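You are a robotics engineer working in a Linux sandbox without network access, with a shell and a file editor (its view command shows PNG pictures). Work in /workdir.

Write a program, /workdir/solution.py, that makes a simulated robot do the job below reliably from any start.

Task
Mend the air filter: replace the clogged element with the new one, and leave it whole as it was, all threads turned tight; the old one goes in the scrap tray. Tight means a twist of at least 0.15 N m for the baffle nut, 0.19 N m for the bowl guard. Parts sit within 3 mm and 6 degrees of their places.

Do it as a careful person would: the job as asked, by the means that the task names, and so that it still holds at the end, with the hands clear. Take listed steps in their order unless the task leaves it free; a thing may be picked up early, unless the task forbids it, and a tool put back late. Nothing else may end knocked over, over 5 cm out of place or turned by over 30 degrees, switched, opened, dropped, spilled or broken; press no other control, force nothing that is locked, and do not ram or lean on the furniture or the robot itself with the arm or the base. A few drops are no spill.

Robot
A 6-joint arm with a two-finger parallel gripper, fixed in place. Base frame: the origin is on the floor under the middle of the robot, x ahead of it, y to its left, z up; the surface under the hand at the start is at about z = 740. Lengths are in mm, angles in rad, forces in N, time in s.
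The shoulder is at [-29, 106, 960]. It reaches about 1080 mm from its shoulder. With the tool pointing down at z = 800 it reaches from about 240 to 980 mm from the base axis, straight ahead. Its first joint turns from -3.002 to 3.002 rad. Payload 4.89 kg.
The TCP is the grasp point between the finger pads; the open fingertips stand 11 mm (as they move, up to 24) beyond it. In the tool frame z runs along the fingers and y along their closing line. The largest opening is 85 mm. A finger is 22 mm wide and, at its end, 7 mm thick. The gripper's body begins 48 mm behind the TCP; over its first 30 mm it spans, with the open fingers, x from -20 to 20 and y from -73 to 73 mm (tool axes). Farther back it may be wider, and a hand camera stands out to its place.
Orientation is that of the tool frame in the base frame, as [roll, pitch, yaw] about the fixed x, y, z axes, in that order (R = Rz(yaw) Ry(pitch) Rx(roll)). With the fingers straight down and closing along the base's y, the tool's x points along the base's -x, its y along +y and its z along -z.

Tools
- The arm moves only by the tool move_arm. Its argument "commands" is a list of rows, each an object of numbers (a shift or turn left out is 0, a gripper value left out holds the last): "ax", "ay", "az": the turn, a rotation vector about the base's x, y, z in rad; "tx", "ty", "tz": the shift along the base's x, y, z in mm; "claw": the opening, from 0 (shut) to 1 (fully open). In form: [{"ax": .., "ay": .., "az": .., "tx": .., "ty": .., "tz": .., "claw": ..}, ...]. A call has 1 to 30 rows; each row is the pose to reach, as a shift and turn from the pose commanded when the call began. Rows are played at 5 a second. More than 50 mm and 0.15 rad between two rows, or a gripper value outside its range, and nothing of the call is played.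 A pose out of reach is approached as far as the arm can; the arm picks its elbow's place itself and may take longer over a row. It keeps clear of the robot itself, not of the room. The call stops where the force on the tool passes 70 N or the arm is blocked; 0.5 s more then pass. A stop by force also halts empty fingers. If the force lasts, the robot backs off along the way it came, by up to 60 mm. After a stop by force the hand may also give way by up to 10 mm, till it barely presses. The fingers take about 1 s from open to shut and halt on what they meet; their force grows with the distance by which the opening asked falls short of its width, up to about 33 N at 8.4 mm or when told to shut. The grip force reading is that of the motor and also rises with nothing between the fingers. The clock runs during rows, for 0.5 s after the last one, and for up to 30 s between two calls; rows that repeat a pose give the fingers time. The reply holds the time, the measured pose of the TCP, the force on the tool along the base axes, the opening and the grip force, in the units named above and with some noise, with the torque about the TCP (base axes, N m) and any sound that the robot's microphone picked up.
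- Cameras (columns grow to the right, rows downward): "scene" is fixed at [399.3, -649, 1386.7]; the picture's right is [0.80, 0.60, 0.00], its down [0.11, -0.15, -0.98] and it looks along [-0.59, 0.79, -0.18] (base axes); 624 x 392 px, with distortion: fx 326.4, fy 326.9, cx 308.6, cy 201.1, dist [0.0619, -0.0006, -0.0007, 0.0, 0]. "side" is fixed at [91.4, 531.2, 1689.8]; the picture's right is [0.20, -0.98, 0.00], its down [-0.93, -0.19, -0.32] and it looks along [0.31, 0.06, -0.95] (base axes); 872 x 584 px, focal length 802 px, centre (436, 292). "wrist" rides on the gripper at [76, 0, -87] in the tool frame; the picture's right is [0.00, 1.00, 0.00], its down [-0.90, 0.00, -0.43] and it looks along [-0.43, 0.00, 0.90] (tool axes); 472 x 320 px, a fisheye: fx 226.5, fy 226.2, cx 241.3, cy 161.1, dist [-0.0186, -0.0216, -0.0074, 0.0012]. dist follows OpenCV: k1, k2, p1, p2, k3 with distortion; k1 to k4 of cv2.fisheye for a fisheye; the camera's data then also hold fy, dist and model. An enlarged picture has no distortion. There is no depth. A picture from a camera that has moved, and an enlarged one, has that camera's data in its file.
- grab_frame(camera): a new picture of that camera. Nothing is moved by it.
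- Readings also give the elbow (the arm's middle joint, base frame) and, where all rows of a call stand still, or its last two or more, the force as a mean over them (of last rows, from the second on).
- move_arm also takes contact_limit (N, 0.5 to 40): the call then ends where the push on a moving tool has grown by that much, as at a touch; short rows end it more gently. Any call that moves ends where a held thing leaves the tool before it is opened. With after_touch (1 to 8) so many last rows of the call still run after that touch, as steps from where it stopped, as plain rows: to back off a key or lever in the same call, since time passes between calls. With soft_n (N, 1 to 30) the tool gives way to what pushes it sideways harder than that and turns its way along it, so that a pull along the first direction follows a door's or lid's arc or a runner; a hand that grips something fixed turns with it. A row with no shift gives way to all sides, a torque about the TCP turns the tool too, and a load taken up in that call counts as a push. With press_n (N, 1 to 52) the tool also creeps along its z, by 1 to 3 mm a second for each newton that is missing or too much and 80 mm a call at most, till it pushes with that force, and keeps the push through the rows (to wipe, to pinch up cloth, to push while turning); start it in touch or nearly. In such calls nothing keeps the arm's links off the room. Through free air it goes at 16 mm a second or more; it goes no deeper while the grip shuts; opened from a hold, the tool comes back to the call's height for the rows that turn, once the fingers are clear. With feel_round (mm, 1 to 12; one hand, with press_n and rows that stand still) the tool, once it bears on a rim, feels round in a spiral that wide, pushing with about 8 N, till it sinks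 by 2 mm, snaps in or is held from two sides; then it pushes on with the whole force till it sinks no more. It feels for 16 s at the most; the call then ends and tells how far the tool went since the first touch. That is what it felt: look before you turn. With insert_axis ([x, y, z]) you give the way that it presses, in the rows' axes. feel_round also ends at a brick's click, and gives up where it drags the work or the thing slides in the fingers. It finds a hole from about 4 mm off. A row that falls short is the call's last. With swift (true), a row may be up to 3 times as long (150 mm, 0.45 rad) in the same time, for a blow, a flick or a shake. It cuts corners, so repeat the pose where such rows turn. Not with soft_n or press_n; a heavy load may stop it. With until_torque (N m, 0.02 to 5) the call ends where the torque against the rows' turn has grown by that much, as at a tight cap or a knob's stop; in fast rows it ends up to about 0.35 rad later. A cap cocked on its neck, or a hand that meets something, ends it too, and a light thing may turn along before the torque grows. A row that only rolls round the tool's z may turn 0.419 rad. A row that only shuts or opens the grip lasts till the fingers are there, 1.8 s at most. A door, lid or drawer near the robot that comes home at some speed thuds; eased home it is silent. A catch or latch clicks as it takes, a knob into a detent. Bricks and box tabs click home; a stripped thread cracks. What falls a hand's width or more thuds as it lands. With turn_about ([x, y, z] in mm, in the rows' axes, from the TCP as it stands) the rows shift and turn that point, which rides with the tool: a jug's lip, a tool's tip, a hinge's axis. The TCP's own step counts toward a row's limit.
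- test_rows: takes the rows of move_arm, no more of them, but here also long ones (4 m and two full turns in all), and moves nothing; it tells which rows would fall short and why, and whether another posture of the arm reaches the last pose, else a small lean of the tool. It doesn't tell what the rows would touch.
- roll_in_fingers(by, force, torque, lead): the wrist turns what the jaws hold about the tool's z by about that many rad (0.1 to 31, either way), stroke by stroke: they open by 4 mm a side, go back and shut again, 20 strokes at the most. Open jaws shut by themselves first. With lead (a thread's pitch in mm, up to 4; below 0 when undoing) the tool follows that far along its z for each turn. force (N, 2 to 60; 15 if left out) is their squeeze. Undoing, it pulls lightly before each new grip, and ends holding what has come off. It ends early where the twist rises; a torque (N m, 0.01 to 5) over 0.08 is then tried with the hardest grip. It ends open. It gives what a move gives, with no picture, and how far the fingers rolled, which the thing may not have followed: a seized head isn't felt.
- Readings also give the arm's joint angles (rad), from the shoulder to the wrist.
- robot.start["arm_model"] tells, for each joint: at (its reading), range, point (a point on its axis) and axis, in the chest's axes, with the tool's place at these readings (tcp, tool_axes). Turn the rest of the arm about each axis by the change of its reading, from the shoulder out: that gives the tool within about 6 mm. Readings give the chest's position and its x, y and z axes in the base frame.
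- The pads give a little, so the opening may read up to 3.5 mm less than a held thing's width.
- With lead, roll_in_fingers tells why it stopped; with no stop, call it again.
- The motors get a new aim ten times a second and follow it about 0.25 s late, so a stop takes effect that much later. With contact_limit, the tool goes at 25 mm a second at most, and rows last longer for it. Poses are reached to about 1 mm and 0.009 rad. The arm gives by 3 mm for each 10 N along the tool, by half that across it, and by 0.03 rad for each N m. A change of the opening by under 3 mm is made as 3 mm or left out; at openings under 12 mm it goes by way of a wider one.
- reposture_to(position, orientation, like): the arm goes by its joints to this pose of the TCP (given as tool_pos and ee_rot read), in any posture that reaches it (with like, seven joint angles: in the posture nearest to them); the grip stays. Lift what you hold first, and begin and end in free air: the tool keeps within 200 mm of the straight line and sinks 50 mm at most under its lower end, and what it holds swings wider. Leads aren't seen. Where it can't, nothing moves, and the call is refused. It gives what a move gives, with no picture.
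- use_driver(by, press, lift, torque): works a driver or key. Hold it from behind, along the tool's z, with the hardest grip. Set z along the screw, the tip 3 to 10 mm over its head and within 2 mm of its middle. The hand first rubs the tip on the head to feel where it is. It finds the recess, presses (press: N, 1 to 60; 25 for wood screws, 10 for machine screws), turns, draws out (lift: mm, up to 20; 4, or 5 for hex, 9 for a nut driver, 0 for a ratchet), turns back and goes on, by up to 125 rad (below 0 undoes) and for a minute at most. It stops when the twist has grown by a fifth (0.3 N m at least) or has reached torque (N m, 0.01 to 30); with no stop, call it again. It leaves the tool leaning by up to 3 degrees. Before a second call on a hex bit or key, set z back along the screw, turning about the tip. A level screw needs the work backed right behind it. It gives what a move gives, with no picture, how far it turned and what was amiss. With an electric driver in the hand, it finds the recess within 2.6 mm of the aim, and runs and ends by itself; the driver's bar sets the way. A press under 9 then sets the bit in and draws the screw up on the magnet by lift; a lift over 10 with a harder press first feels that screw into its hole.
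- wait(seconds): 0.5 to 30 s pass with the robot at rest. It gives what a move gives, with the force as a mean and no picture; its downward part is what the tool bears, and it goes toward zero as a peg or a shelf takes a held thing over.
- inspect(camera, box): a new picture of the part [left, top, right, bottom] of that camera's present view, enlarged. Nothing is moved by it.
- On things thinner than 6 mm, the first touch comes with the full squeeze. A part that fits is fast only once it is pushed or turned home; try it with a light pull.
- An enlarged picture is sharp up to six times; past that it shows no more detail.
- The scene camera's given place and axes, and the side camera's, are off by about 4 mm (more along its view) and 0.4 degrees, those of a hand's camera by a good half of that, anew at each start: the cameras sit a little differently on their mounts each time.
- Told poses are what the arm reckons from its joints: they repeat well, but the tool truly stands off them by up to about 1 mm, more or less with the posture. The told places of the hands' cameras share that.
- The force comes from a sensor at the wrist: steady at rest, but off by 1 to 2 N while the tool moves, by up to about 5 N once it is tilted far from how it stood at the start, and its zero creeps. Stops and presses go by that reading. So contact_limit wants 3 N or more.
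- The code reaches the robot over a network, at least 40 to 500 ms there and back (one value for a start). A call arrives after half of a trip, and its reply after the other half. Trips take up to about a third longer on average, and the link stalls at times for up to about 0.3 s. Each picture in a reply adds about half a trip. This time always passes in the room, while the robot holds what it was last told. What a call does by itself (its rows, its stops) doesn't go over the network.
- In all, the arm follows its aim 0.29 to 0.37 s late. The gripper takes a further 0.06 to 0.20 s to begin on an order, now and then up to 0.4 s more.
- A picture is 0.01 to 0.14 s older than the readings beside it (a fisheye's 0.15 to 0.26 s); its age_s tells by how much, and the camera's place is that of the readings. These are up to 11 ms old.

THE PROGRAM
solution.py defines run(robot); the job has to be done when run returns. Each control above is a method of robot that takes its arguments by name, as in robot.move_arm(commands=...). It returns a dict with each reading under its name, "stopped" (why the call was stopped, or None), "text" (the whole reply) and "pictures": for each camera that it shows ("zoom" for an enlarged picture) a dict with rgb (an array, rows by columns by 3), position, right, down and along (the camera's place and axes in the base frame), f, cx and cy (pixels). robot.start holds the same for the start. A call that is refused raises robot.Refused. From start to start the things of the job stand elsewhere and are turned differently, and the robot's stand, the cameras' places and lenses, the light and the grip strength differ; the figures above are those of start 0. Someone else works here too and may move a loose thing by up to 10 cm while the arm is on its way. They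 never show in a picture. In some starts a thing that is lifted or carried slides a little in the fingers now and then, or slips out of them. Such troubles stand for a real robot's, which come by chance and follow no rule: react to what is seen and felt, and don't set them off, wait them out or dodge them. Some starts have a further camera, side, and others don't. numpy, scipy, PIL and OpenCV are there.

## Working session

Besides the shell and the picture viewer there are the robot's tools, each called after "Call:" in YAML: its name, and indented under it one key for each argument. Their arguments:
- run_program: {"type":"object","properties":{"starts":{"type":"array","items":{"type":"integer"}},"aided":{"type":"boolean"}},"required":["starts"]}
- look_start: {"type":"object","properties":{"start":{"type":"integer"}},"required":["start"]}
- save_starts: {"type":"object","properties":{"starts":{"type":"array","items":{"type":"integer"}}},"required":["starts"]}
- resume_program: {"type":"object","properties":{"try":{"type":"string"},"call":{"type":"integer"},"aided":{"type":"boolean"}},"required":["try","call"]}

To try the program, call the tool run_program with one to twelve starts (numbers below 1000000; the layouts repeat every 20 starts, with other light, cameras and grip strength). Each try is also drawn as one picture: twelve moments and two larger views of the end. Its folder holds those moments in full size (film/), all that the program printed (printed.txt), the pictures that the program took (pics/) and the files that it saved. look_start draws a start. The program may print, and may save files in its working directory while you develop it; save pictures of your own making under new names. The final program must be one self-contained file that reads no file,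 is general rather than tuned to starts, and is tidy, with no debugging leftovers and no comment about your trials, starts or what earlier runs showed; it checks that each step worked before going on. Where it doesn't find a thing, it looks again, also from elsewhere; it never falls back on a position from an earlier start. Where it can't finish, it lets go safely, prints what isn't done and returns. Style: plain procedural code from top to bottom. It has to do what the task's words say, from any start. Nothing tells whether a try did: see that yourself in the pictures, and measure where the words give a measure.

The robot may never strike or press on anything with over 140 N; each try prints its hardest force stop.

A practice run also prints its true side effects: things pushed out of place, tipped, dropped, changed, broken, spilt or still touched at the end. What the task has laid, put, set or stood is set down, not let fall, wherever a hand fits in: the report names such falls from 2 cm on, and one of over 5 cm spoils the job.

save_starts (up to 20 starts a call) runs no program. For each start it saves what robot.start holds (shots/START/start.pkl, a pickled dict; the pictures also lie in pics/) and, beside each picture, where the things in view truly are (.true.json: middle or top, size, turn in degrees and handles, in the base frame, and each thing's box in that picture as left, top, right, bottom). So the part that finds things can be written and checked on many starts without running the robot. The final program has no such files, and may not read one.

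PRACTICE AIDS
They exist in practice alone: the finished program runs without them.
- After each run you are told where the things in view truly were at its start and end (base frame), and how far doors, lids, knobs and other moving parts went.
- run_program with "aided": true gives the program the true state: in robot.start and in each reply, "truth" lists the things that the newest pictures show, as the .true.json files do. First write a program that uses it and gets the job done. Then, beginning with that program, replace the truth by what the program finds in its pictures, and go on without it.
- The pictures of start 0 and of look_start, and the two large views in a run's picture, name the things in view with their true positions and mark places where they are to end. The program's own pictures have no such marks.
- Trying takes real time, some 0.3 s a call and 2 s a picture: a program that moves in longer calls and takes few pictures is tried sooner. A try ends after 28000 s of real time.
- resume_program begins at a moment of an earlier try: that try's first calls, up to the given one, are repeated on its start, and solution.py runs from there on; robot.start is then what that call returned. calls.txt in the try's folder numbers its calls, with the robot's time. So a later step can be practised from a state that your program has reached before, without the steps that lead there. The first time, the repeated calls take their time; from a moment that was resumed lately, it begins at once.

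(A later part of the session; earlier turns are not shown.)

View /workdir/view/wrists.png

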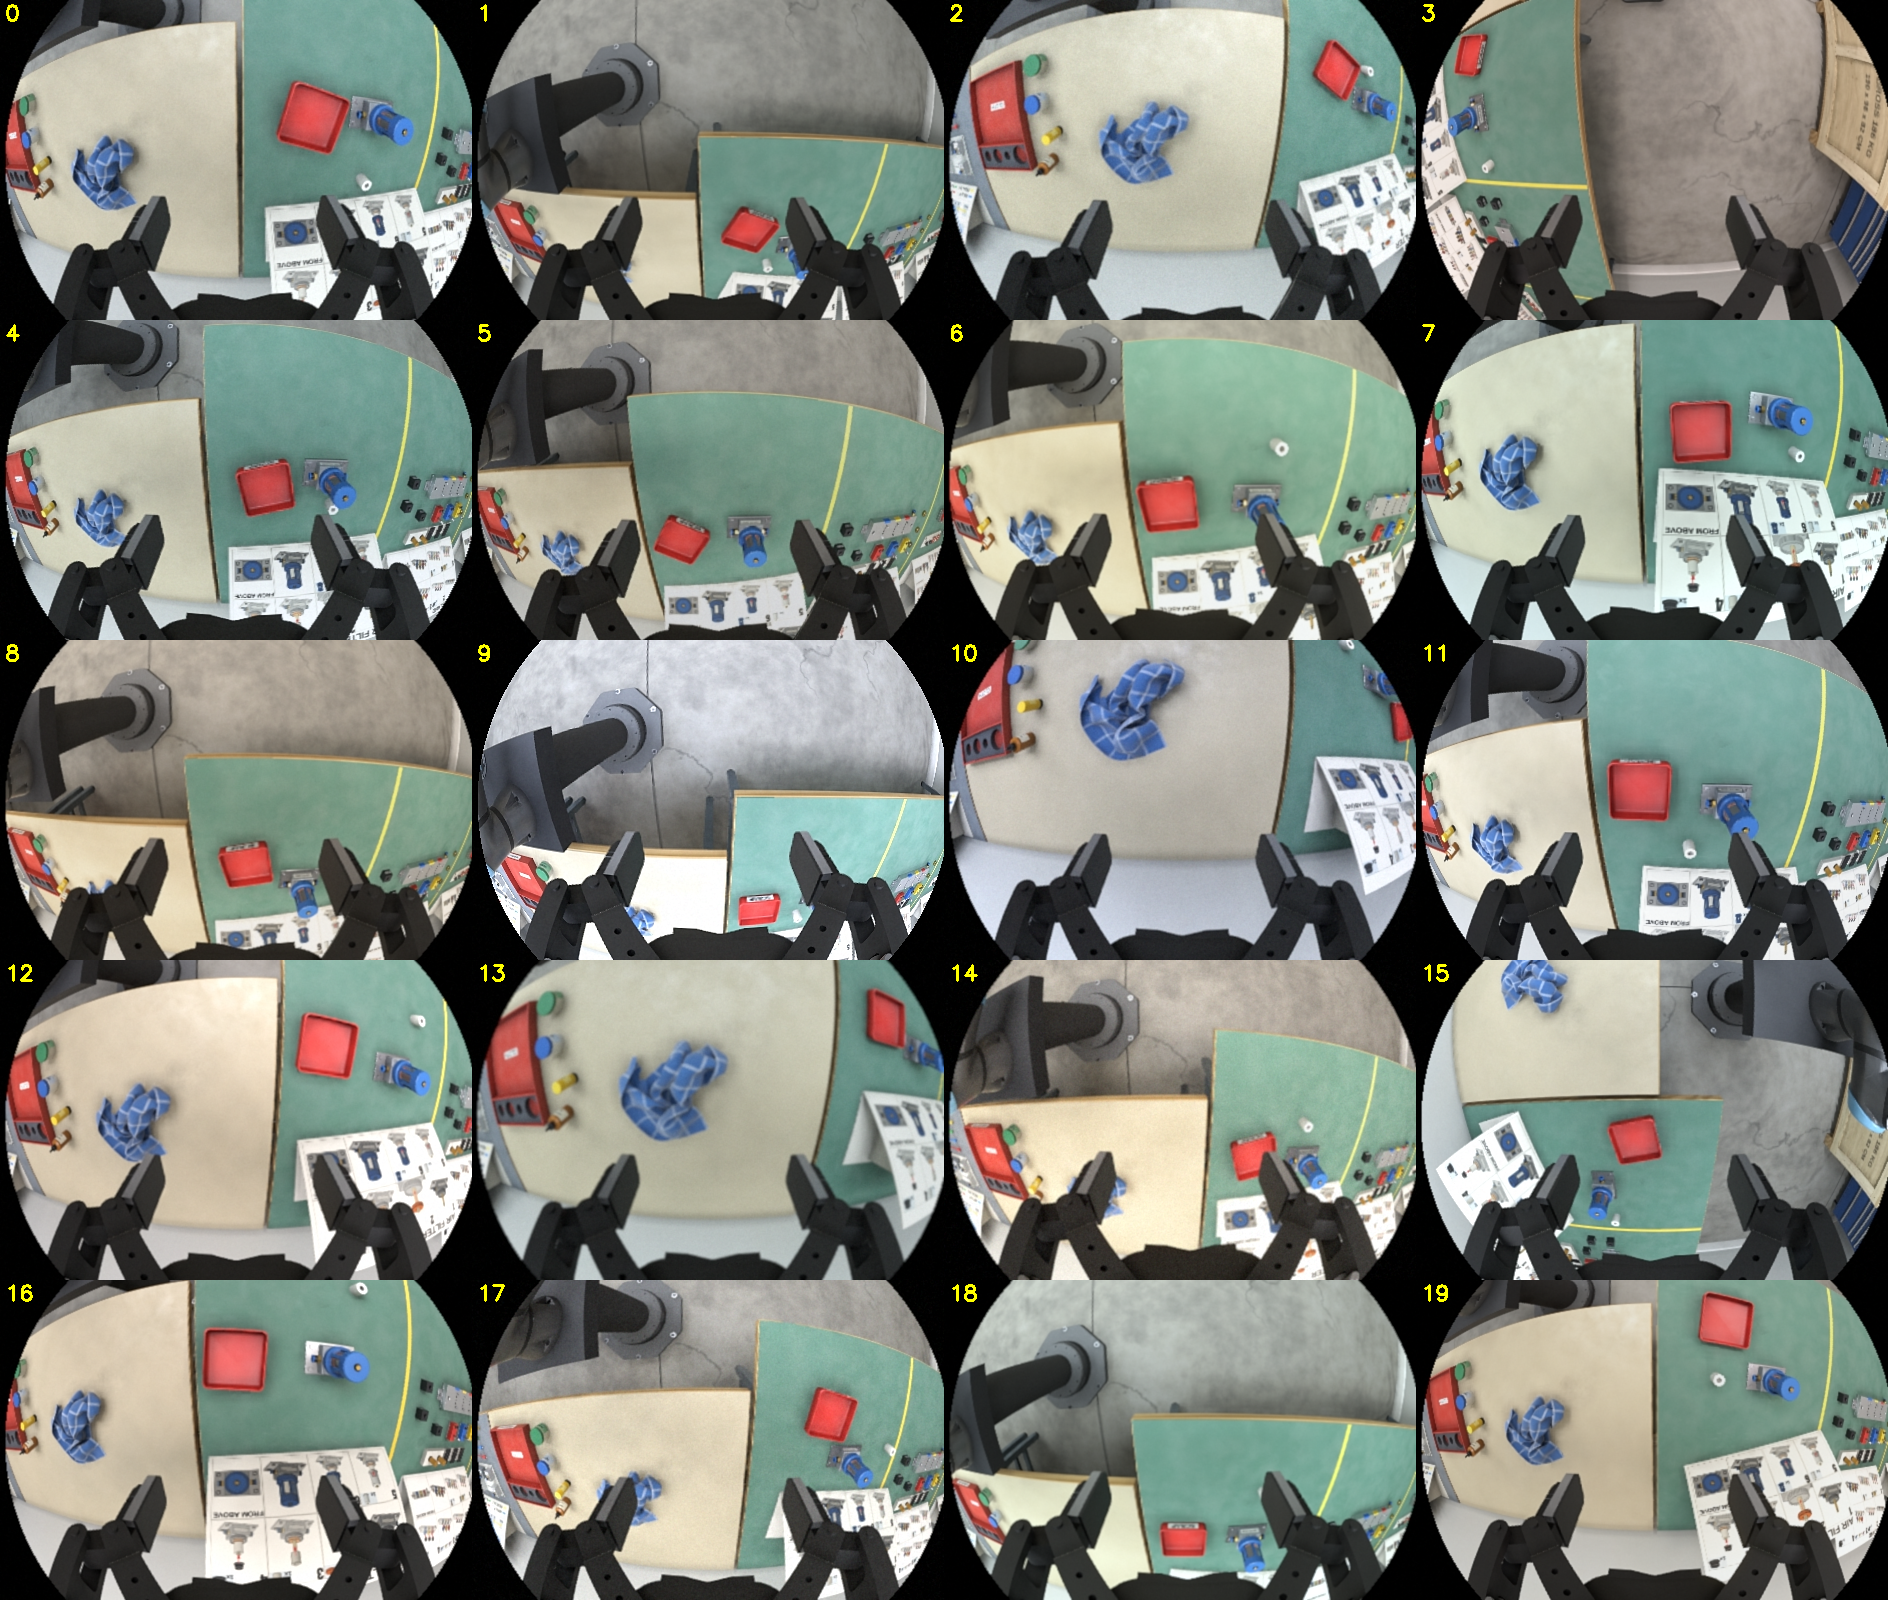

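View /workdir/view/sides.png

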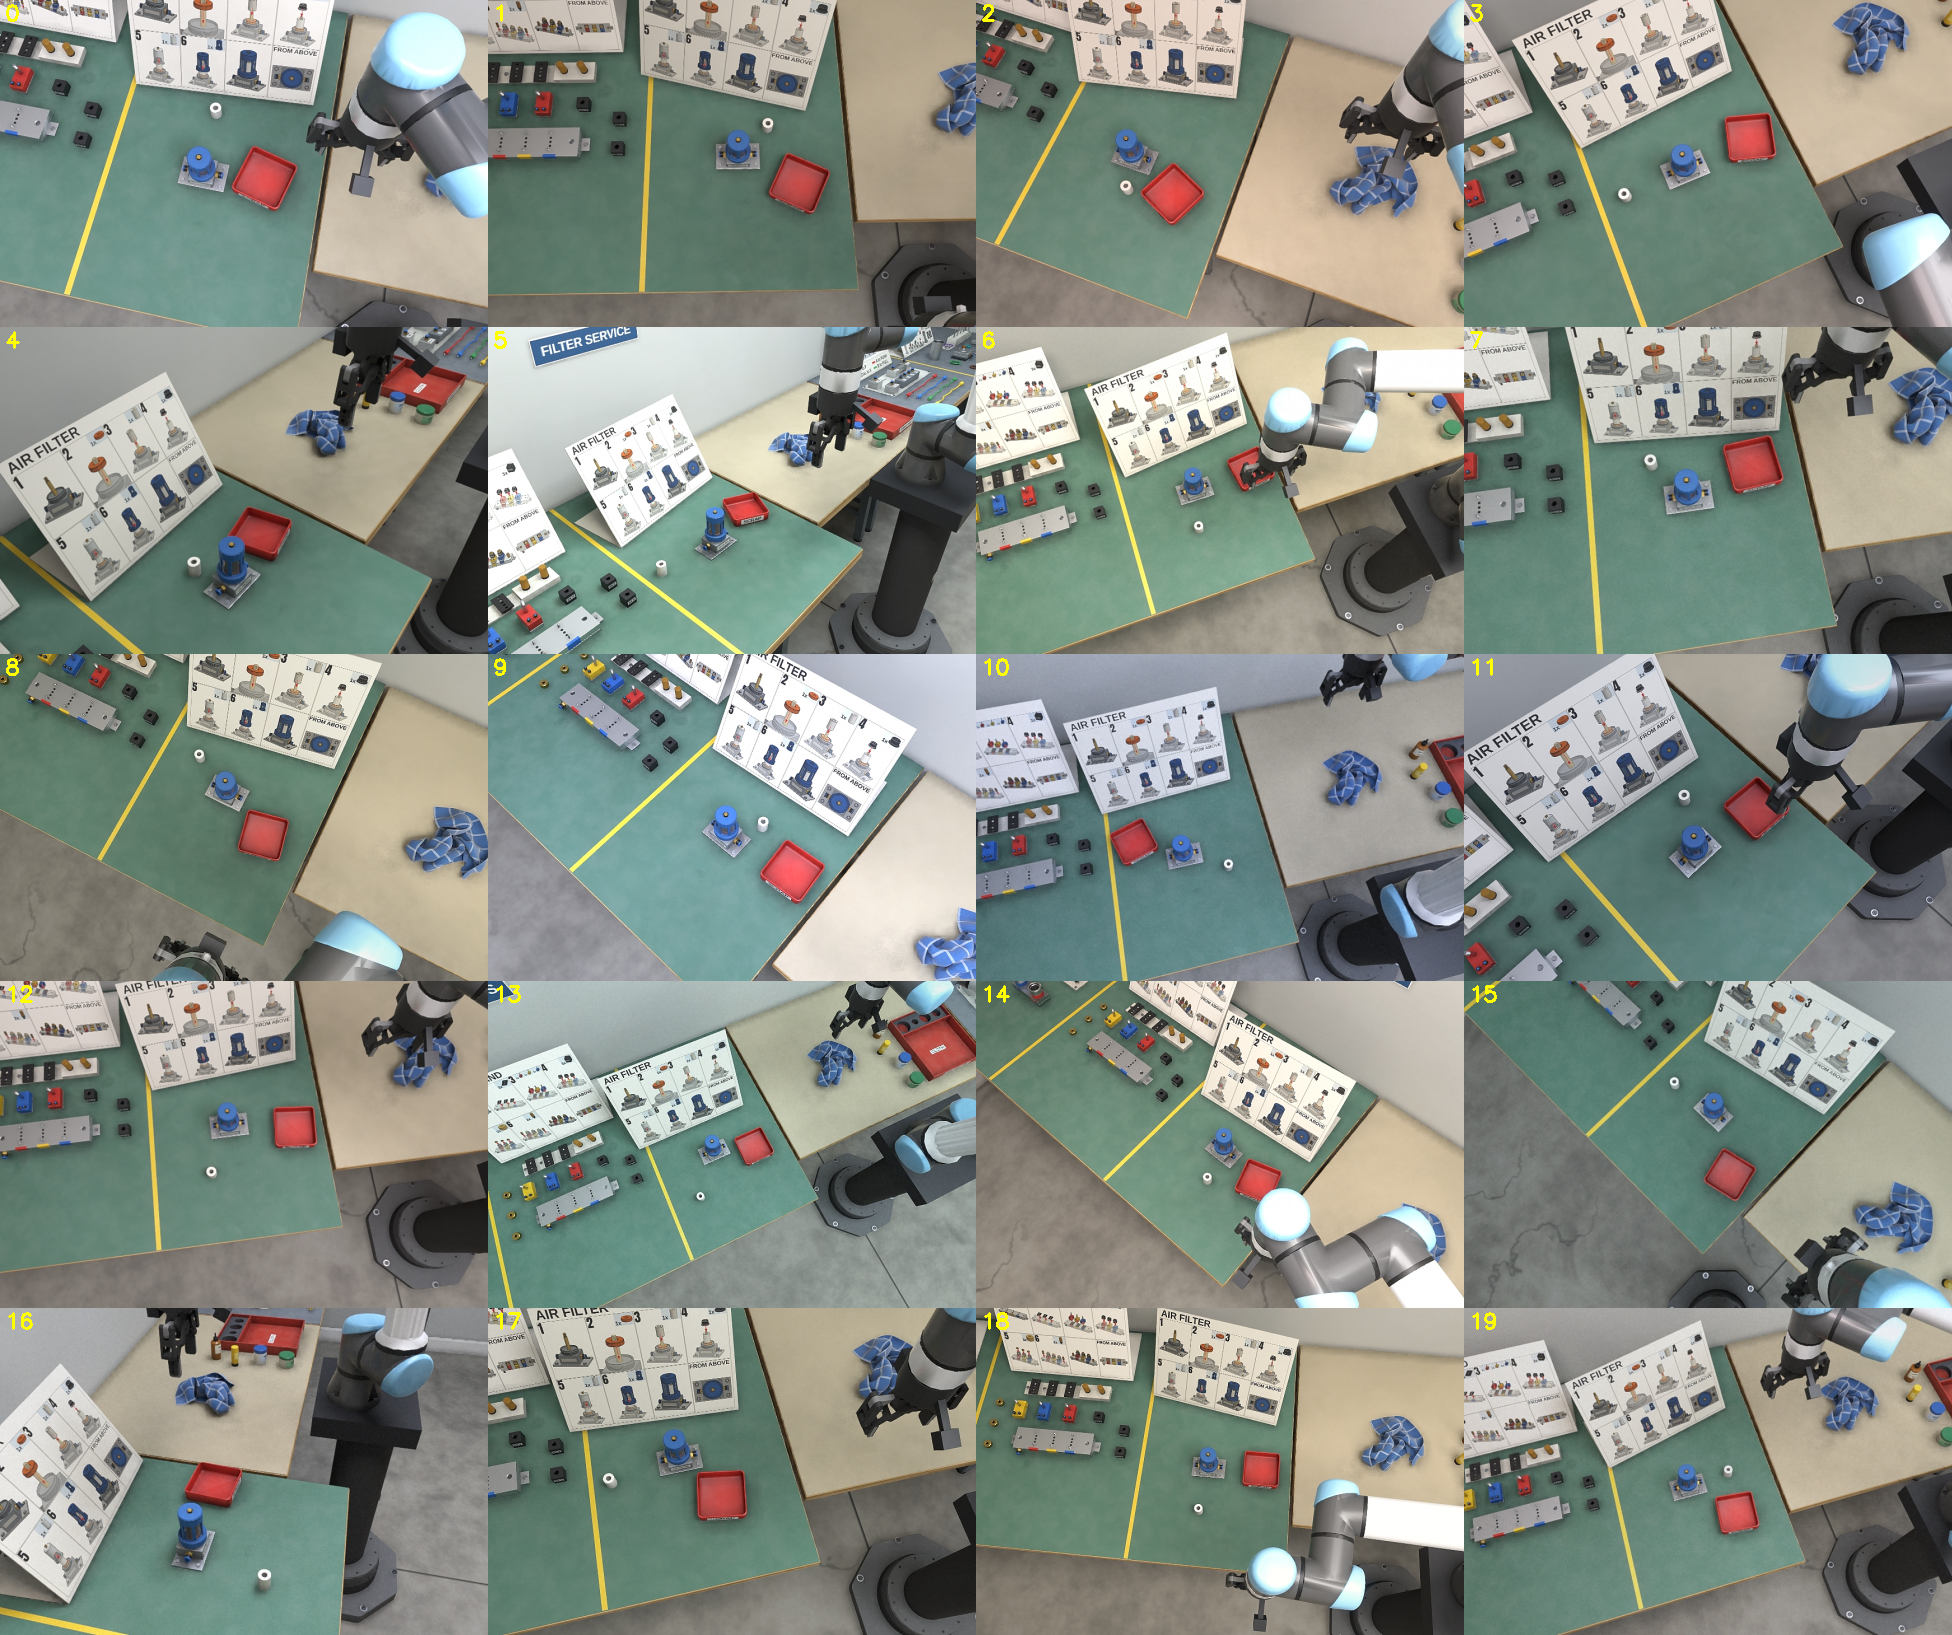

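View /workdir/view/scenes.png

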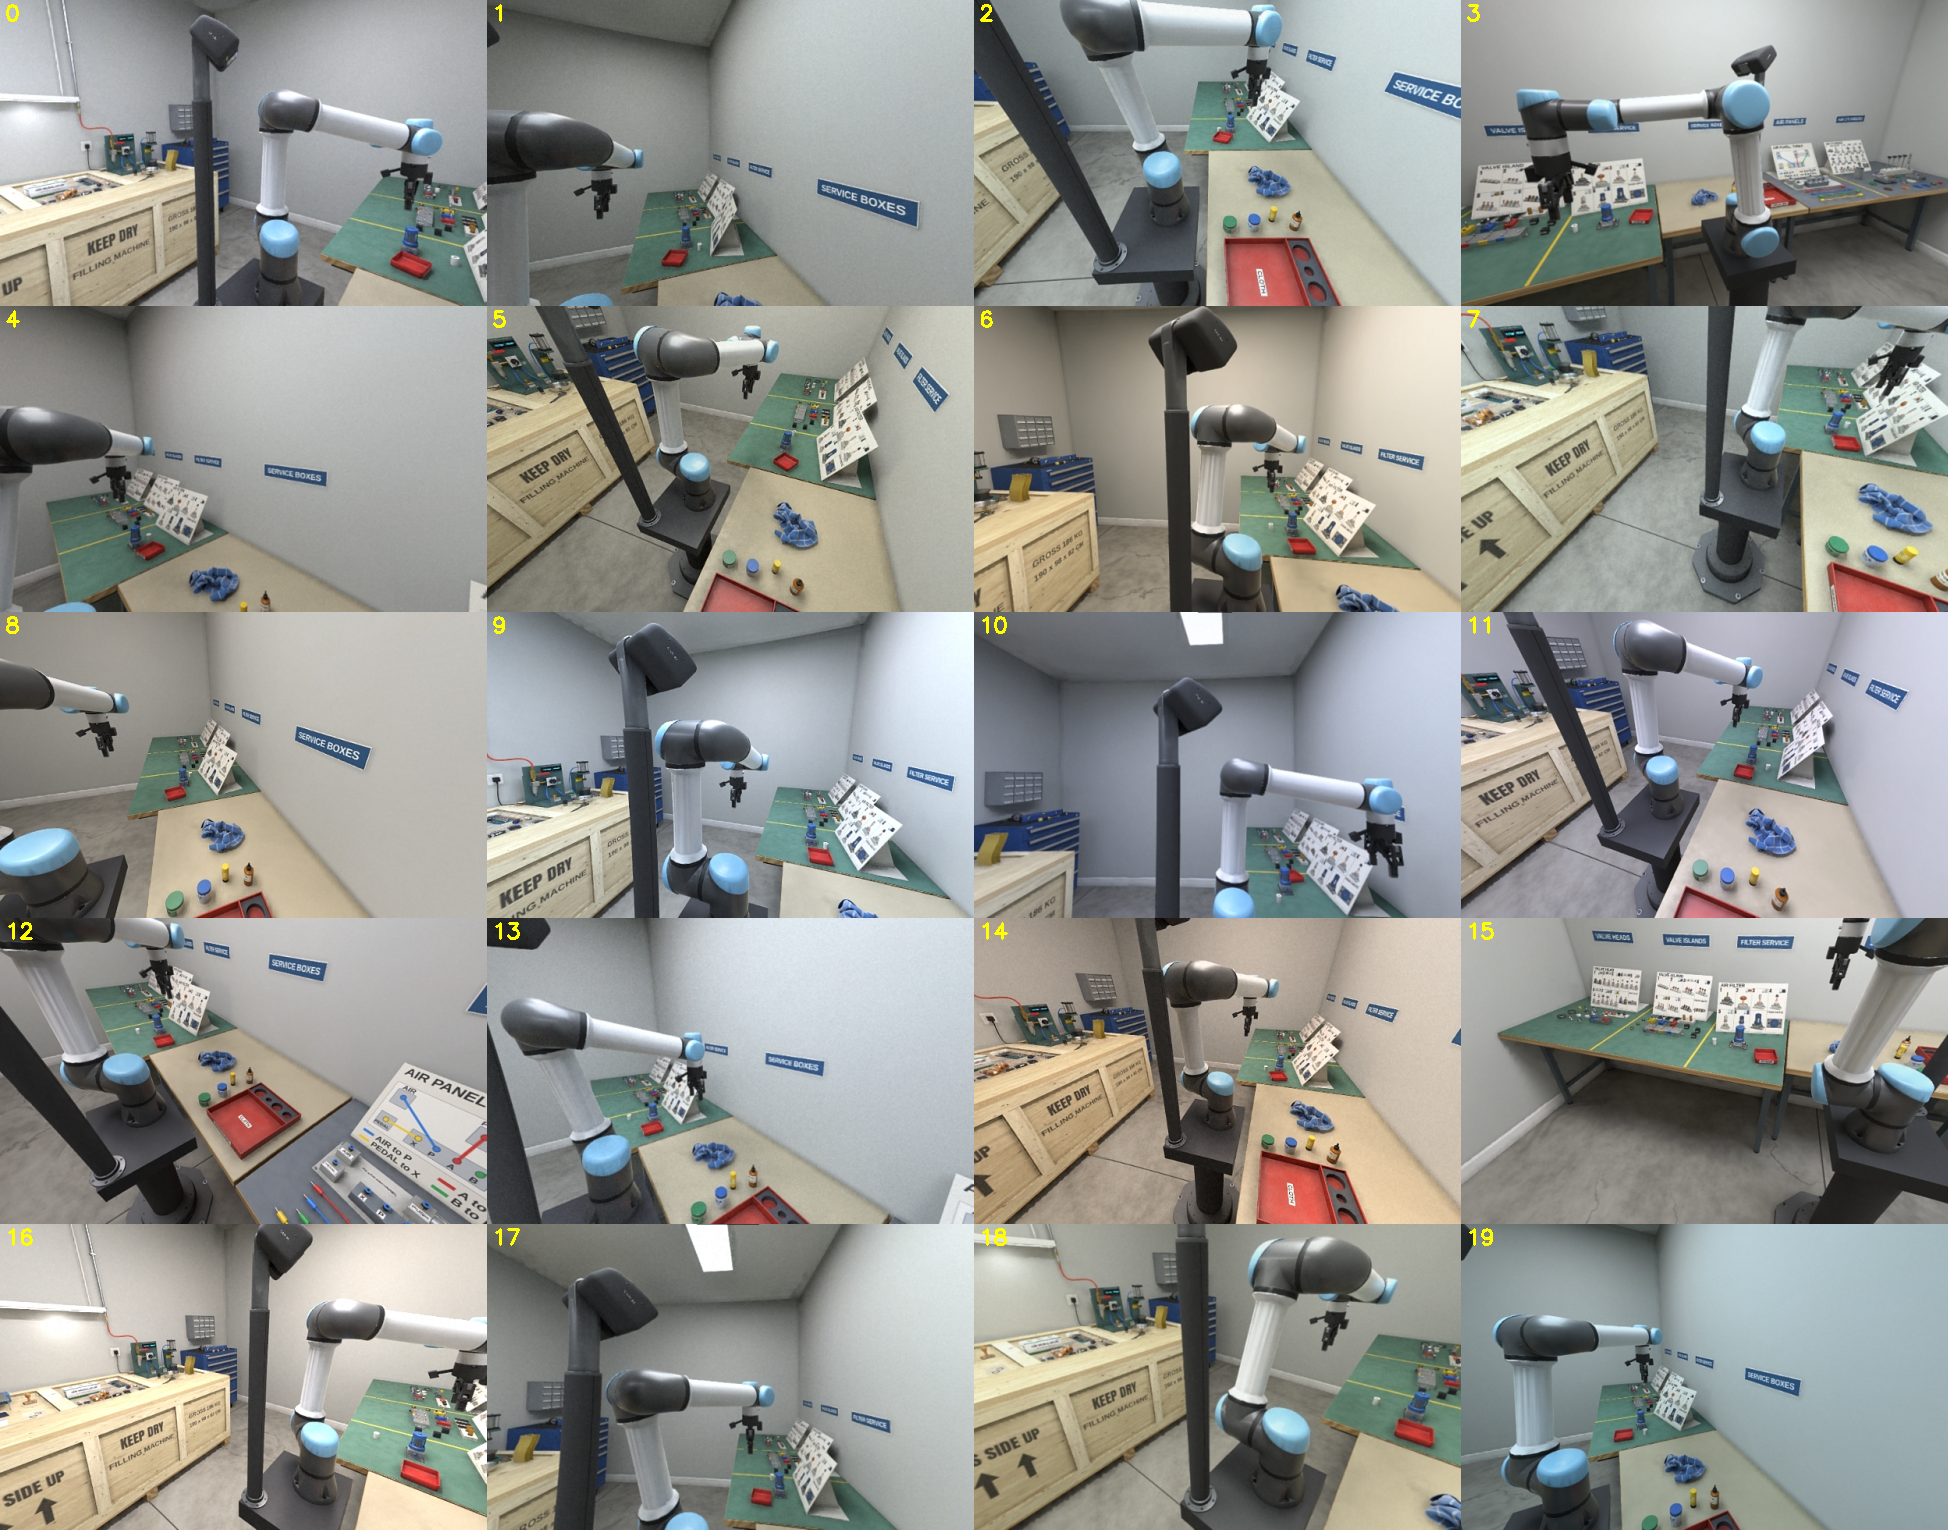

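```bash
cd /workdir; python3 -c "
import json,glob
seen={}
for s in range(20):
    for f in glob.glob(f'shots/{s}/pics/*.true.json'):
        for t in json.load(open(f))['things']:
            if t['name'] in ('baffle nut','air filter leaflet','filter scrap'):
                seen[(t['name'],s)]={k:v for k,v in t.items() if k not in('name','box')}
for k in sorted(seen): print(k,seen[k])
"
cat > solution.py <<'E'
import numpy as np, cv2
from scipy.spatial.transform import Rotation as Ro
def save(n,p): cv2.imwrite(n+'.png',p['rgb'][...,::-1])
def run(robot):
    s=robot.start
    print([k for k in s])
    r=robot.inspect(camera='side',box=[0,80,400,480]); save('leaf',r['pictures']['zoom'])
    print(r['text']); print({k:(v if k!='rgb' else v.shape) for k,v in r['pictures']['zoom'].items()})
    r=robot.inspect(camera='side',box=[350,360,480,510]); save('filt',r['pictures']['zoom'])
    print({k:(v if k!='rgb' else v.shape) for k,v in r['pictures']['zoom'].items()})
    r=robot.inspect(camera='wrist',box=[280,120,380,220]); save('w',r['pictures']['zoom'])
    print({k:(v if k!='rgb' else v.shape) for k,v in r['pictures']['zoom'].items()})
    r=robot.move_arm(commands=[dict(tx=20*i,ty=38*i,tz=-20*i) for i in range(1,6)])
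    print(r['text'],list(r),list(r['pictures']))
    r=robot.grab_frame(camera='wrist'); print(r['text'],list(r))
    r=robot.inspect(camera='wrist',box=[180,60,300,200]); save('w2',r['pictures']['zoom'])
    print({k:(v if k!='rgb' else v.shape) for k,v in r['pictures']['zoom'].items()})
    r=robot.test_rows(commands=[dict(tx=600)]); print(r)
E
```

```text
('air filter leaflet', 7) {'centre': [646.0, 607.0, 873.0], 'size': [420.0, 193.0, 265.0], 'yaw': -94.0, 'tilt': 0, 'foot_top_z': [740.0, 1005.0]}
('air filter leaflet', 16) {'centre': [653.0, 552.0, 873.0], 'size': [420.0, 193.0, 265.0], 'yaw': -87.0, 'tilt': 0, 'foot_top_z': [740.0, 1005.0]}
('baffle nut', 10) {'centre': [357.0, 630.0, 834.0], 'size': [30.0, 30.0, 16.0], 'yaw': -90.0, 'tilt': 0, 'foot_top_z': [826.0, 842.0]}
('baffle nut', 13) {'centre': [357.0, 680.0, 834.0], 'size': [30.0, 30.0, 16.0], 'yaw': -90.0, 'tilt': 0, 'foot_top_z': [826.0, 842.0]}
('filter scrap', 0) {'top': [370.0, 546.0, 744.0], 'size': [104.0, 104.0], 'yaw': -105.0}
('filter scrap', 1) {'top': [284.0, 591.0, 744.0], 'size': [104.0, 104.0], 'yaw': -115.0}
('filter scrap', 2) {'top': [297.0, 653.0, 744.0], 'size': [104.0, 104.0], 'yaw': -115.0}
('filter scrap', 3) {'top': [459.0, -414.0, 744.0], 'size': [104.0, 104.0], 'yaw': 162.0}
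('filter scrap', 4) {'top': [438.0, 596.0, 744.0], 'size': [104.0, 104.0], 'yaw': -77.0}
('filter scrap', 5) {'top': [390.0, 466.0, 744.0], 'size': [104.0, 104.0], 'yaw': -118.0}
('filter scrap', 6) {'top': [364.0, 499.0, 744.0], 'size': [104.0, 104.0], 'yaw': -83.0}
('filter scrap', 7) {'top': [457.0, 481.0, 744.0], 'size': [104.0, 104.0], 'yaw': -85.0}
('filter scrap', 8) {'top': [345.0, 594.0, 744.0], 'size': [104.0, 104.0], 'yaw': -79.0}
('filter scrap', 9) {'top': [385.0, 603.0, 744.0], 'size': [104.0, 104.0], 'yaw': -87.0}
('filter scrap', 10) {'top': [428.0, 767.0, 744.0], 'size': [104.0, 104.0], 'yaw': -73.0}
('filter scrap', 11) {'top': [333.0, 461.0, 744.0], 'size': [104.0, 104.0], 'yaw': -93.0}
('filter scrap', 12) {'top': [325.0, 604.0, 744.0], 'size': [104.0, 104.0], 'yaw': -95.0}
('filter scrap', 13) {'top': [310.0, 543.0, 744.0], 'size': [104.0, 104.0], 'yaw': -90.0}
('filter scrap', 14) {'top': [342.0, 633.0, 744.0], 'size': [104.0, 104.0], 'yaw': -74.0}
('filter scrap', 15) {'top': [419.0, -457.0, 744.0], 'size': [104.0, 104.0], 'yaw': -168.0}
('filter scrap', 16) {'top': [363.0, 395.0, 744.0], 'size': [104.0, 104.0], 'yaw': -94.0}
('filter scrap', 17) {'top': [292.0, 651.0, 744.0], 'size': [104.0, 104.0], 'yaw': -100.0}
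('filter scrap', 18) {'top': [361.0, 616.0, 744.0], 'size': [104.0, 104.0], 'yaw': -90.0}
('filter scrap', 19) {'top': [234.0, 616.0, 744.0], 'size': [104.0, 104.0], 'yaw': -96.0}
```

Call:
run_program:
  starts: [4]
  aided: true

```text
start 4: the program ran to its end; ended at 3 s after 7 calls; force stops 0; side effects: none; picture: runs/002_start4/film.png
truly, at the start (base frame, mm): swirl ring middle [407.0, 730.0, 788.0], turned -90.0 degrees; new element middle [486.0, 753.0, 757.0], turned 125.0 degrees; filter bowl middle [407.0, 730.0, 822.0], turned -90.0 degrees; bowl guard middle [407.0, 730.0, 817.0], turned -90.0 degrees; clogged element middle [407.0, 730.0, 809.0], turned -90.0 degrees; filter scrap top [438.0, 596.0, 744.0], turned -77.0 degrees; scrap tray middle [438.0, 596.0, 755.0], turned -77.0 degrees
truly, at the end (base frame, mm): swirl ring middle [407.0, 730.0, 788.0], turned -90.0 degrees; new element middle [486.0, 753.0, 757.0], turned 125.0 degrees; filter bowl middle [407.0, 730.0, 822.0], turned -90.0 degrees; baffle nut middle [407.0, 730.0, 834.0], turned -90.0 degrees; bowl guard middle [407.0, 730.0, 817.0], turned -90.0 degrees; clogged element middle [407.0, 730.0, 809.0], turned -90.0 degrees; filter scrap top [438.0, 596.0, 744.0], turned -77.0 degrees; scrap tray middle [438.0, 596.0, 755.0], turned -77.0 degrees; air filter leaflet middle [701.0, 725.0, 873.0], turned -87.0 degrees; solenoid coil middle [427.0, 1013.0, 754.0], turned -90.0 degrees; solenoid coil middle [502.0, 1013.0, 754.0], turned -90.0 degrees
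[[1.0, 0.0, 0.0], [0.0, 1.0, 0.0001], [0.0, -0.0001, 1.0]] ['stopped', 'text', 't', 'tool_pos', 'ee_rot', 'wrist_force', 'wrist_torque', 'finger_gap', 'finger_force', 'joint angles', 'elbow', "joints allow a turn about the tool's z of", 'chest position', 'chest axes', 'truth', 'pictures'] []
taken ['stopped', 'text', 'taken', 'truth', 'pictures']
{'position': array([ 315.6,  728.7, 1081.6]), 'right': array([9.0e-04, 1.0e+00, 1.8e-03]), 'down': array([ 0.9037, -0.0015,  0.4281]), 'along': array([ 0.4281,  0.0012, -0.9037]), 'f': 698.8, 'cx': 240.6, 'cy': 346.9, 'age_s': 0.234, 'rgb': (472, 472, 3)}
{'stopped': None, 'text': 'would fall short: row 1 (row 1: joint 3 at its end (1 is at the shoulder); short by 436.0 mm and 0.0 rad; no clear posture reaches the last pose from here)', 'would fall short': 'row 1 (row 1: joint 3 at its end (1 is at the shoulder); short by 436.0 mm and 0.0 rad; no clear posture reaches the last pose from here)', 'truth': [{'name': 'swirl ring', 'centre': [407.0, 730.0, 788.0], 'size': [31.0, 31.0, 8.0], 'yaw': -90.0, 'tilt': 0, 'foot_top_z': [784.0, 792.0]}, {'name': 'new element', 'centre': [486.0, 753.0, 757.0], 'size': [25.0, 25.0, 34.0], 'yaw': 125.0, 'tilt': 0, 'foot_top_z': [740.0, 774.0]}, {'name': 'filter bowl', 'centre': [407.0, 730.0, 822.0], 'size': [44.0, 44.0, 76.0], 'yaw': -90.0, 'tilt': 0, 'foot_top_z': [784.0, 860.0]}, {'name': 'baffle nut', 'centre': [407.0, 730.0, 834.0], 'size': [30.0, 30.0, 16.0], 'yaw': -90.0, 'tilt': 0, 'foot_top_z': [826.0, 842.0]}, {'name': 'bowl guard', 'centre': [407.0, 730.0, 817.0], 'size': [58.0, 58.0, 78.0], 'yaw': -90.0, 'tilt': 0, 'foot_top_z': [778.0, 856.0]}, {'name': 'clogged element', 'centre': [407.0, 730.0, 809.0], 'size': [25.0, 25.0, 34.0], 'yaw': -90.0, 'tilt': 0, 'foot_top_z': [792.0, 826.0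]}, {'name': 'filter scrap', 'top': [438.0, 596.0, 744.0], 'size': [104.0, 104.0], 'yaw': -77.0}, {'name': 'scrap tray', 'centre': [438.0, 596.0, 755.0], 'size': [110.0, 110.0, 30.0], 'yaw': -77.0, 'tilt': 0, 'foot_top_z': [740.0, 770.0]}, {'name': 'air filter leaflet', 'centre': [701.0, 725.0, 873.0], 'size': [420.0, 193.0, 265.0], 'yaw': -87.0, 'tilt': 0, 'foot_top_z': [740.0, 1005.0]}, {'name': 'solenoid coil', 'centre': [427.0, 1013.0, 754.0], 'size': [28.0, 28.0, 28.0], 'yaw': -90.0, 'tilt': 0, 'foot_top_z': [740.0, 768.0]}, {'name': 'solenoid coil', 'centre': [502.0, 1013.0, 754.0], 'size': [28.0, 28.0, 28.0], 'yaw': -90.0, 'tilt': 0, 'foot_top_z': [740.0, 768.0]}], 'pictures': {}}
```

```bash
cd /workdir; ls -R runs/002_start4 | head -60; cut -c1-600 runs/002_start4/printed.txt; cat runs/002_start4/calls.txt
```

```text
runs/002_start4:
calls.txt
film
film.png
filt.png
leaf.png
pics
printed.txt
solution.py
w.png
w2.png

runs/002_start4/film:
00_0s.png
01_0s.png
02_0s.png
03_0s.png
04_0s.png
05_0s.png
06_3s.png
07_3s.png
08_3s.png
09_3s.png
10_3s.png
11_3s.png

runs/002_start4/pics:
000_scene.json
000_scene.png
000_side.json
000_side.png
000_wrist.json
000_wrist.png
001_zoom.json
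001_zoom.png
002_zoom.json
002_zoom.png
003_zoom.json
003_zoom.png
005_wrist.json
005_wrist.png
006_zoom.json
006_zoom.png
['stopped', 'text', 't', 'tool_pos', 'ee_rot', 'wrist_force', 'wrist_torque', 'finger_gap', 'finger_force', 'joint angles', 'elbow', 'chest position', 'chest axes', 'truth', 'pictures', 'arm_model']
1.46 times; it has an f, cx and cy of its own
{'position': array([  49.2, 1153.2, 1469. ]), 'right': array([-0.7918, -0.6108,  0.    ]), 'down': array([-0.3995,  0.5179, -0.7564]), 'along': array([ 0.4621, -0.5989, -0.6541]), 'f': 1171.3, 'cx': 636.6, 'cy': 309.5, 'age_s': 0.023, 'rgb': (584, 872, 3)}
{'position': array([  49.2, 1153.2, 1469. ]), 'right': array([-0.7918, -0.6108,  0.    ]), 'down': array([-0.3995,  0.5179, -0.7564]), 'along': array([ 0.4621, -0.5989, -0.6541]), 'f': 3123.5, 'cx': 517.8, 'cy': -264.7, 'age_s': 0.049, 'rgb': (584, 872, 3)}
{'position': array([ 215.9,  538.6, 1182.3]), 'right': array([7.0e-04, 1.0e+00, 3.6e-03]), 'down': array([ 0.9035, -0.0022,  0.4287]), 'along': array([ 0.4287,  0.003 , -0.9035]), 'f': 838.0, 'cx': -144.7, 'cy': 194.5, 'age_s': 0.209, 'rgb': (472, 472, 3)}
t: 2.1
tool_pos: [390.6, 728.7, 995.0]
ee_rot: [-3.14, -0.002, -3.141]
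wrist_force: [0.1, 0.2, 0.3]
wrist_torque: [-0.03, -0.02, -0.01]
finger_gap: 85.2
finger_force: 0.2
joint angles: [0.977, 0.778, 0.0, 0.857, 1.634, 1.571, 0.977]
elbow: [221.1, 251.1, 1263.0]
joints allow a turn about the tool's z of: [2.094, -4.014]
chest position: [0.2, -0.0, 959.9]
chest axes: [[1.0, 0.0, 0.0], [0.0, 1.0, 0.0001], [0.0, -0.0001, 1.0]] ['stopped', 'text', 't', 'tool_pos', 'ee_rot', 'wrist_force', 'wrist_torque', 'finger_gap', 'finger_force', 'joint angles', 'elbow', "joints allow a turn about the tool's z of", 'chest position', 'chest axes', 'truth', 'pictures'] []
taken ['stopped', 'text', 'taken', 'truth', 'pictures']
{'position': array([ 315.6,  728.7, 1081.6]), 'right': array([9.0e-04, 1.0e+00, 1.8e-03]), 'down': array([ 0.9037, -0.0015,  0.4281]), 'along': array([ 0.4281,  0.0012, -0.9037]), 'f': 698.8, 'cx': 240.6, 'cy': 346.9, 'age_s': 0.234, 'rgb': (472, 472, 3)}
{'stopped': None, 'text': 'would fall short: row 1 (row 1: joint 3 at its end (1 is at the shoulder); short by 436.0 mm and 0.0 rad; no clear posture reaches the last pose from here)', 'would fall short': 'row 1 (row 1: joint 3 at its end (1 is at the shoulder); short by 436.0 mm and 0.0 rad; no clear posture reaches the last pose from here)', 'truth': [{'name': 'swirl ring', 'centre': [407.0, 730.0, 788.0], 'size': [31.0, 31.0, 8.0], 'yaw': -90.0, 'tilt': 0, 'foot_top_z': [784.0, 792.0]}, {'name': 'new element', 'centre': [486.0, 753.0, 757.0], 'size': [25.0, 25.0, 34.0], 'yaw': 125.0, 'tilt'
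1 0.1 s inspect
2 0.2 s inspect
3 0.4 s inspect
4 2.1 s move_arm
5 2.2 s grab_frame
6 2.3 s inspect
7 2.5 s test_rows
```

View /workdir/runs/002_start4/leaf.png

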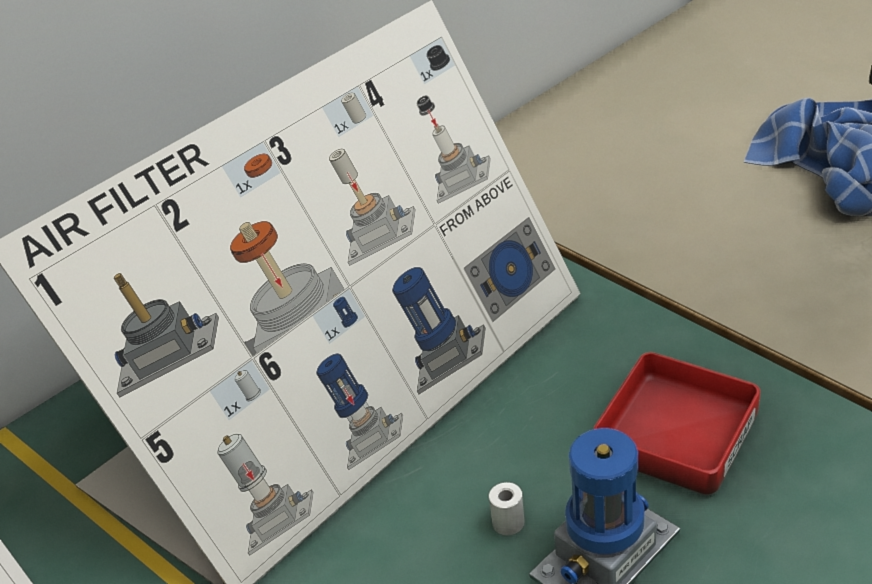

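View /workdir/runs/002_start4/filt.png

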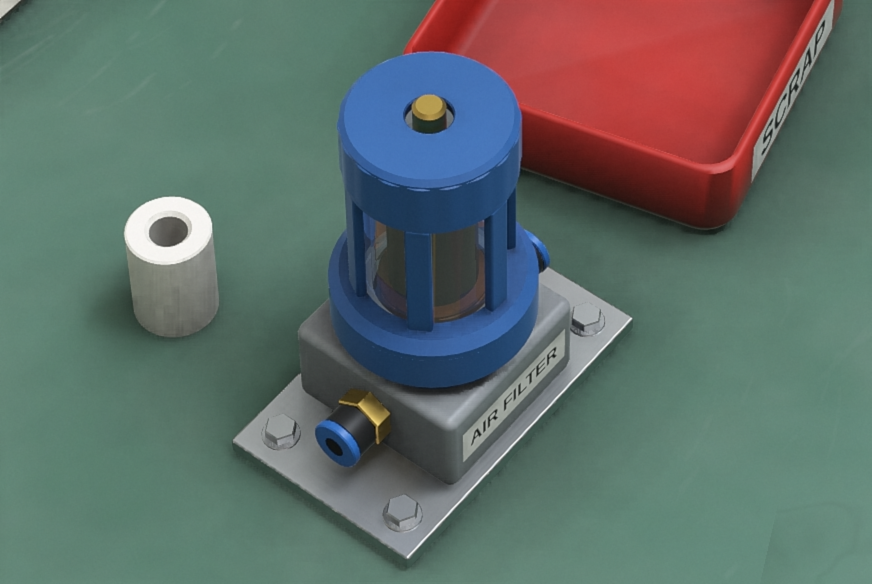

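View /workdir/runs/002_start4/w2.png

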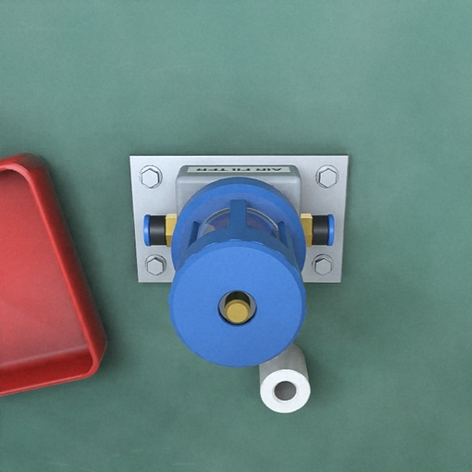

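View /workdir/runs/002_start4/film.png

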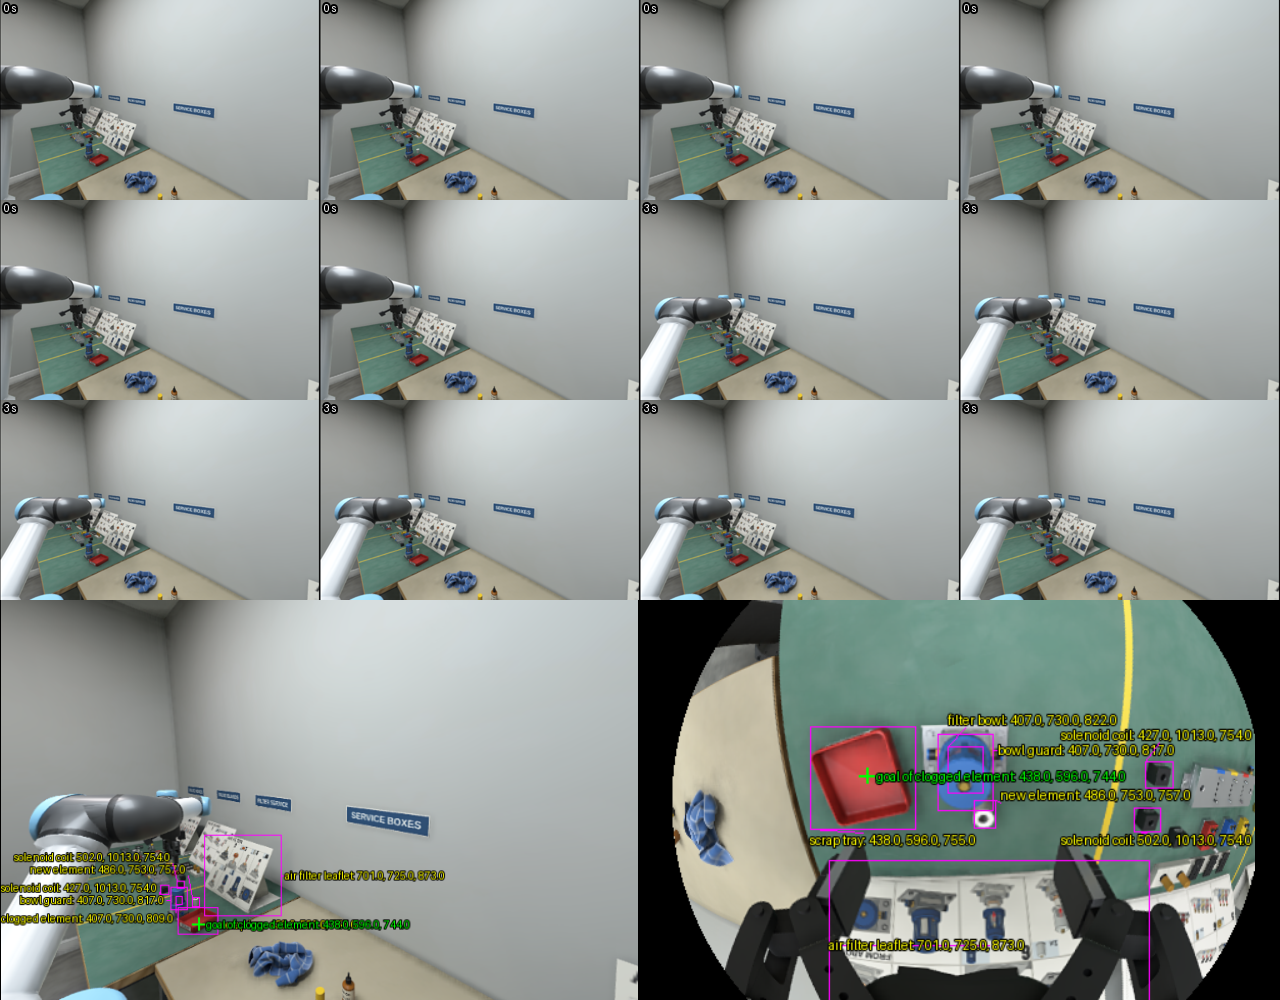

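```bash
cd /workdir; mkdir -p dev; cat > dev/head.py <<'E'
import numpy as np, cv2
from scipy.spatial.transform import Rotation as Ro
S={}
def save(n,p): cv2.imwrite(n+'.png',p['rgb'][...,::-1])
def show(tag,r):
    S['r']=r
    keys=('stopped','text','t','tool_pos','ee_rot','wrist_force','wrist_torque','finger_gap','finger_force','joint angles','elbow',"joints allow a turn about the tool's z of",'chest position','chest axes','truth','pictures','arm_model')
    print(tag,'t',r['t'],r['tool_pos'],r['ee_rot'],'F',r['wrist_force'],'T',r['wrist_torque'],'gap',r['finger_gap'],r['finger_force'],'j6',r['joint angles'][-1],'STOP' if r['stopped'] else '',r['stopped'] or '',{k:v for k,v in r.items() if k not in keys})
    return r
def down(yaw): return Ro.from_euler('xyz',[np.pi,0,np.pi+yaw])
def pose():
    r=S['r']; return np.array(r['tool_pos']),Ro.from_euler('xyz',r['ee_rot'])
def go(robot,p,R=None,claw=None,step=40,tag='go',**kw):
    p0,R0=pose()
    d=np.array(p,float)-p0
    a=np.zeros(3) if R is None else (R*R0.inv()).as_rotvec()
    n=int(max(1,np.ceil(np.linalg.norm(d)/step),np.ceil(np.linalg.norm(a)/.14)))
    rows=[]
    for i in range(1,n+1):
        row=dict(zip(('tx','ty','tz','ax','ay','az'),map(float,np.r_[d,a]*i/n)))
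        if claw is not None: row['claw']=claw
        rows.append(row)
    return show(tag,robot.move_arm(commands=rows,**kw))
def grip(robot,c): return show('grip',robot.move_arm(commands=[dict(claw=c)]))
def proj(c,P):
    d=np.array(P)-c['position']; x,y,z=d@c['right'],d@c['down'],d@c['along']
    if c.get('model')=='fisheye':
        r=np.hypot(x,y); th=np.arctan2(r,z); k=c['dist']; td=th*(1+k[0]*th**2+k[1]*th**4+k[2]*th**6+k[3]*th**8)
        return c['cx']+c['f']*td*x/r,c['cy']+c['fy']*td*y/r
    return c['cx']+c['f']*x/z,c['cy']+c['f']*y/z
def zoom(robot,cam,P,half,name):
    if cam=='wrist':
        c=robot.grab_frame(camera='wrist')['pictures']['wrist']
    else: c=S.setdefault(cam,None) or robot.grab_frame(camera=cam)['pictures'][cam]; S[cam]=c
    u,v=proj(c,P); h,w=c['rgb'].shape[:2]
    a=1.5 if cam=='side' else 1
    r=robot.inspect(camera=cam,box=[int(max(0,u-half*a)),int(max(0,v-half)),int(min(w,u+half*a)),int(min(h,v+half))]); save(name,r['pictures']['zoom'])
    for t in r.get('truth',[]):
        if t['name'] in ('swirl ring','new element','filter bowl','bowl guard','clogged element','baffle nut'): print('    ',t['name'],t['centre'],t['yaw'],t['tilt'])
    return r
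E
cat dev/head.py > solution.py; cat >> solution.py <<'E'
def run(robot):
    show('s',robot.start)
    X,Y=407,730
    r=robot.inspect(camera='side',box=[60,200,200,300]); save('l1',r['pictures']['zoom'])
    r=robot.inspect(camera='side',box=[200,100,340,200]); save('l2',r['pictures']['zoom'])
    r=robot.inspect(camera='side',box=[110,300,260,470]); save('l3',r['pictures']['zoom'])
    go(robot,[X,Y,930],down(0)); go(robot,[X,Y,930],down(0))
    zoom(robot,'wrist',[X,Y,830],70,'a')
    go(robot,[X,Y,850],down(0),step=20); go(robot,[X,Y,850],down(0))
    zoom(robot,'side',[X,Y,830],70,'b')
    grip(robot,0.5)
    zoom(robot,'side',[X,Y,830],70,'c')
    zoom(robot,'wrist',[X,Y,830],100,'d')
    for k in range(3):
        r=show('roll',robot.roll_in_fingers(by=-6.28,force=30,lead=-2)); 
        if k==0: print(r['text'])
        zoom(robot,'side',[X,Y,830],70,'e%d'%k)
E
```

```text
(no output)
```

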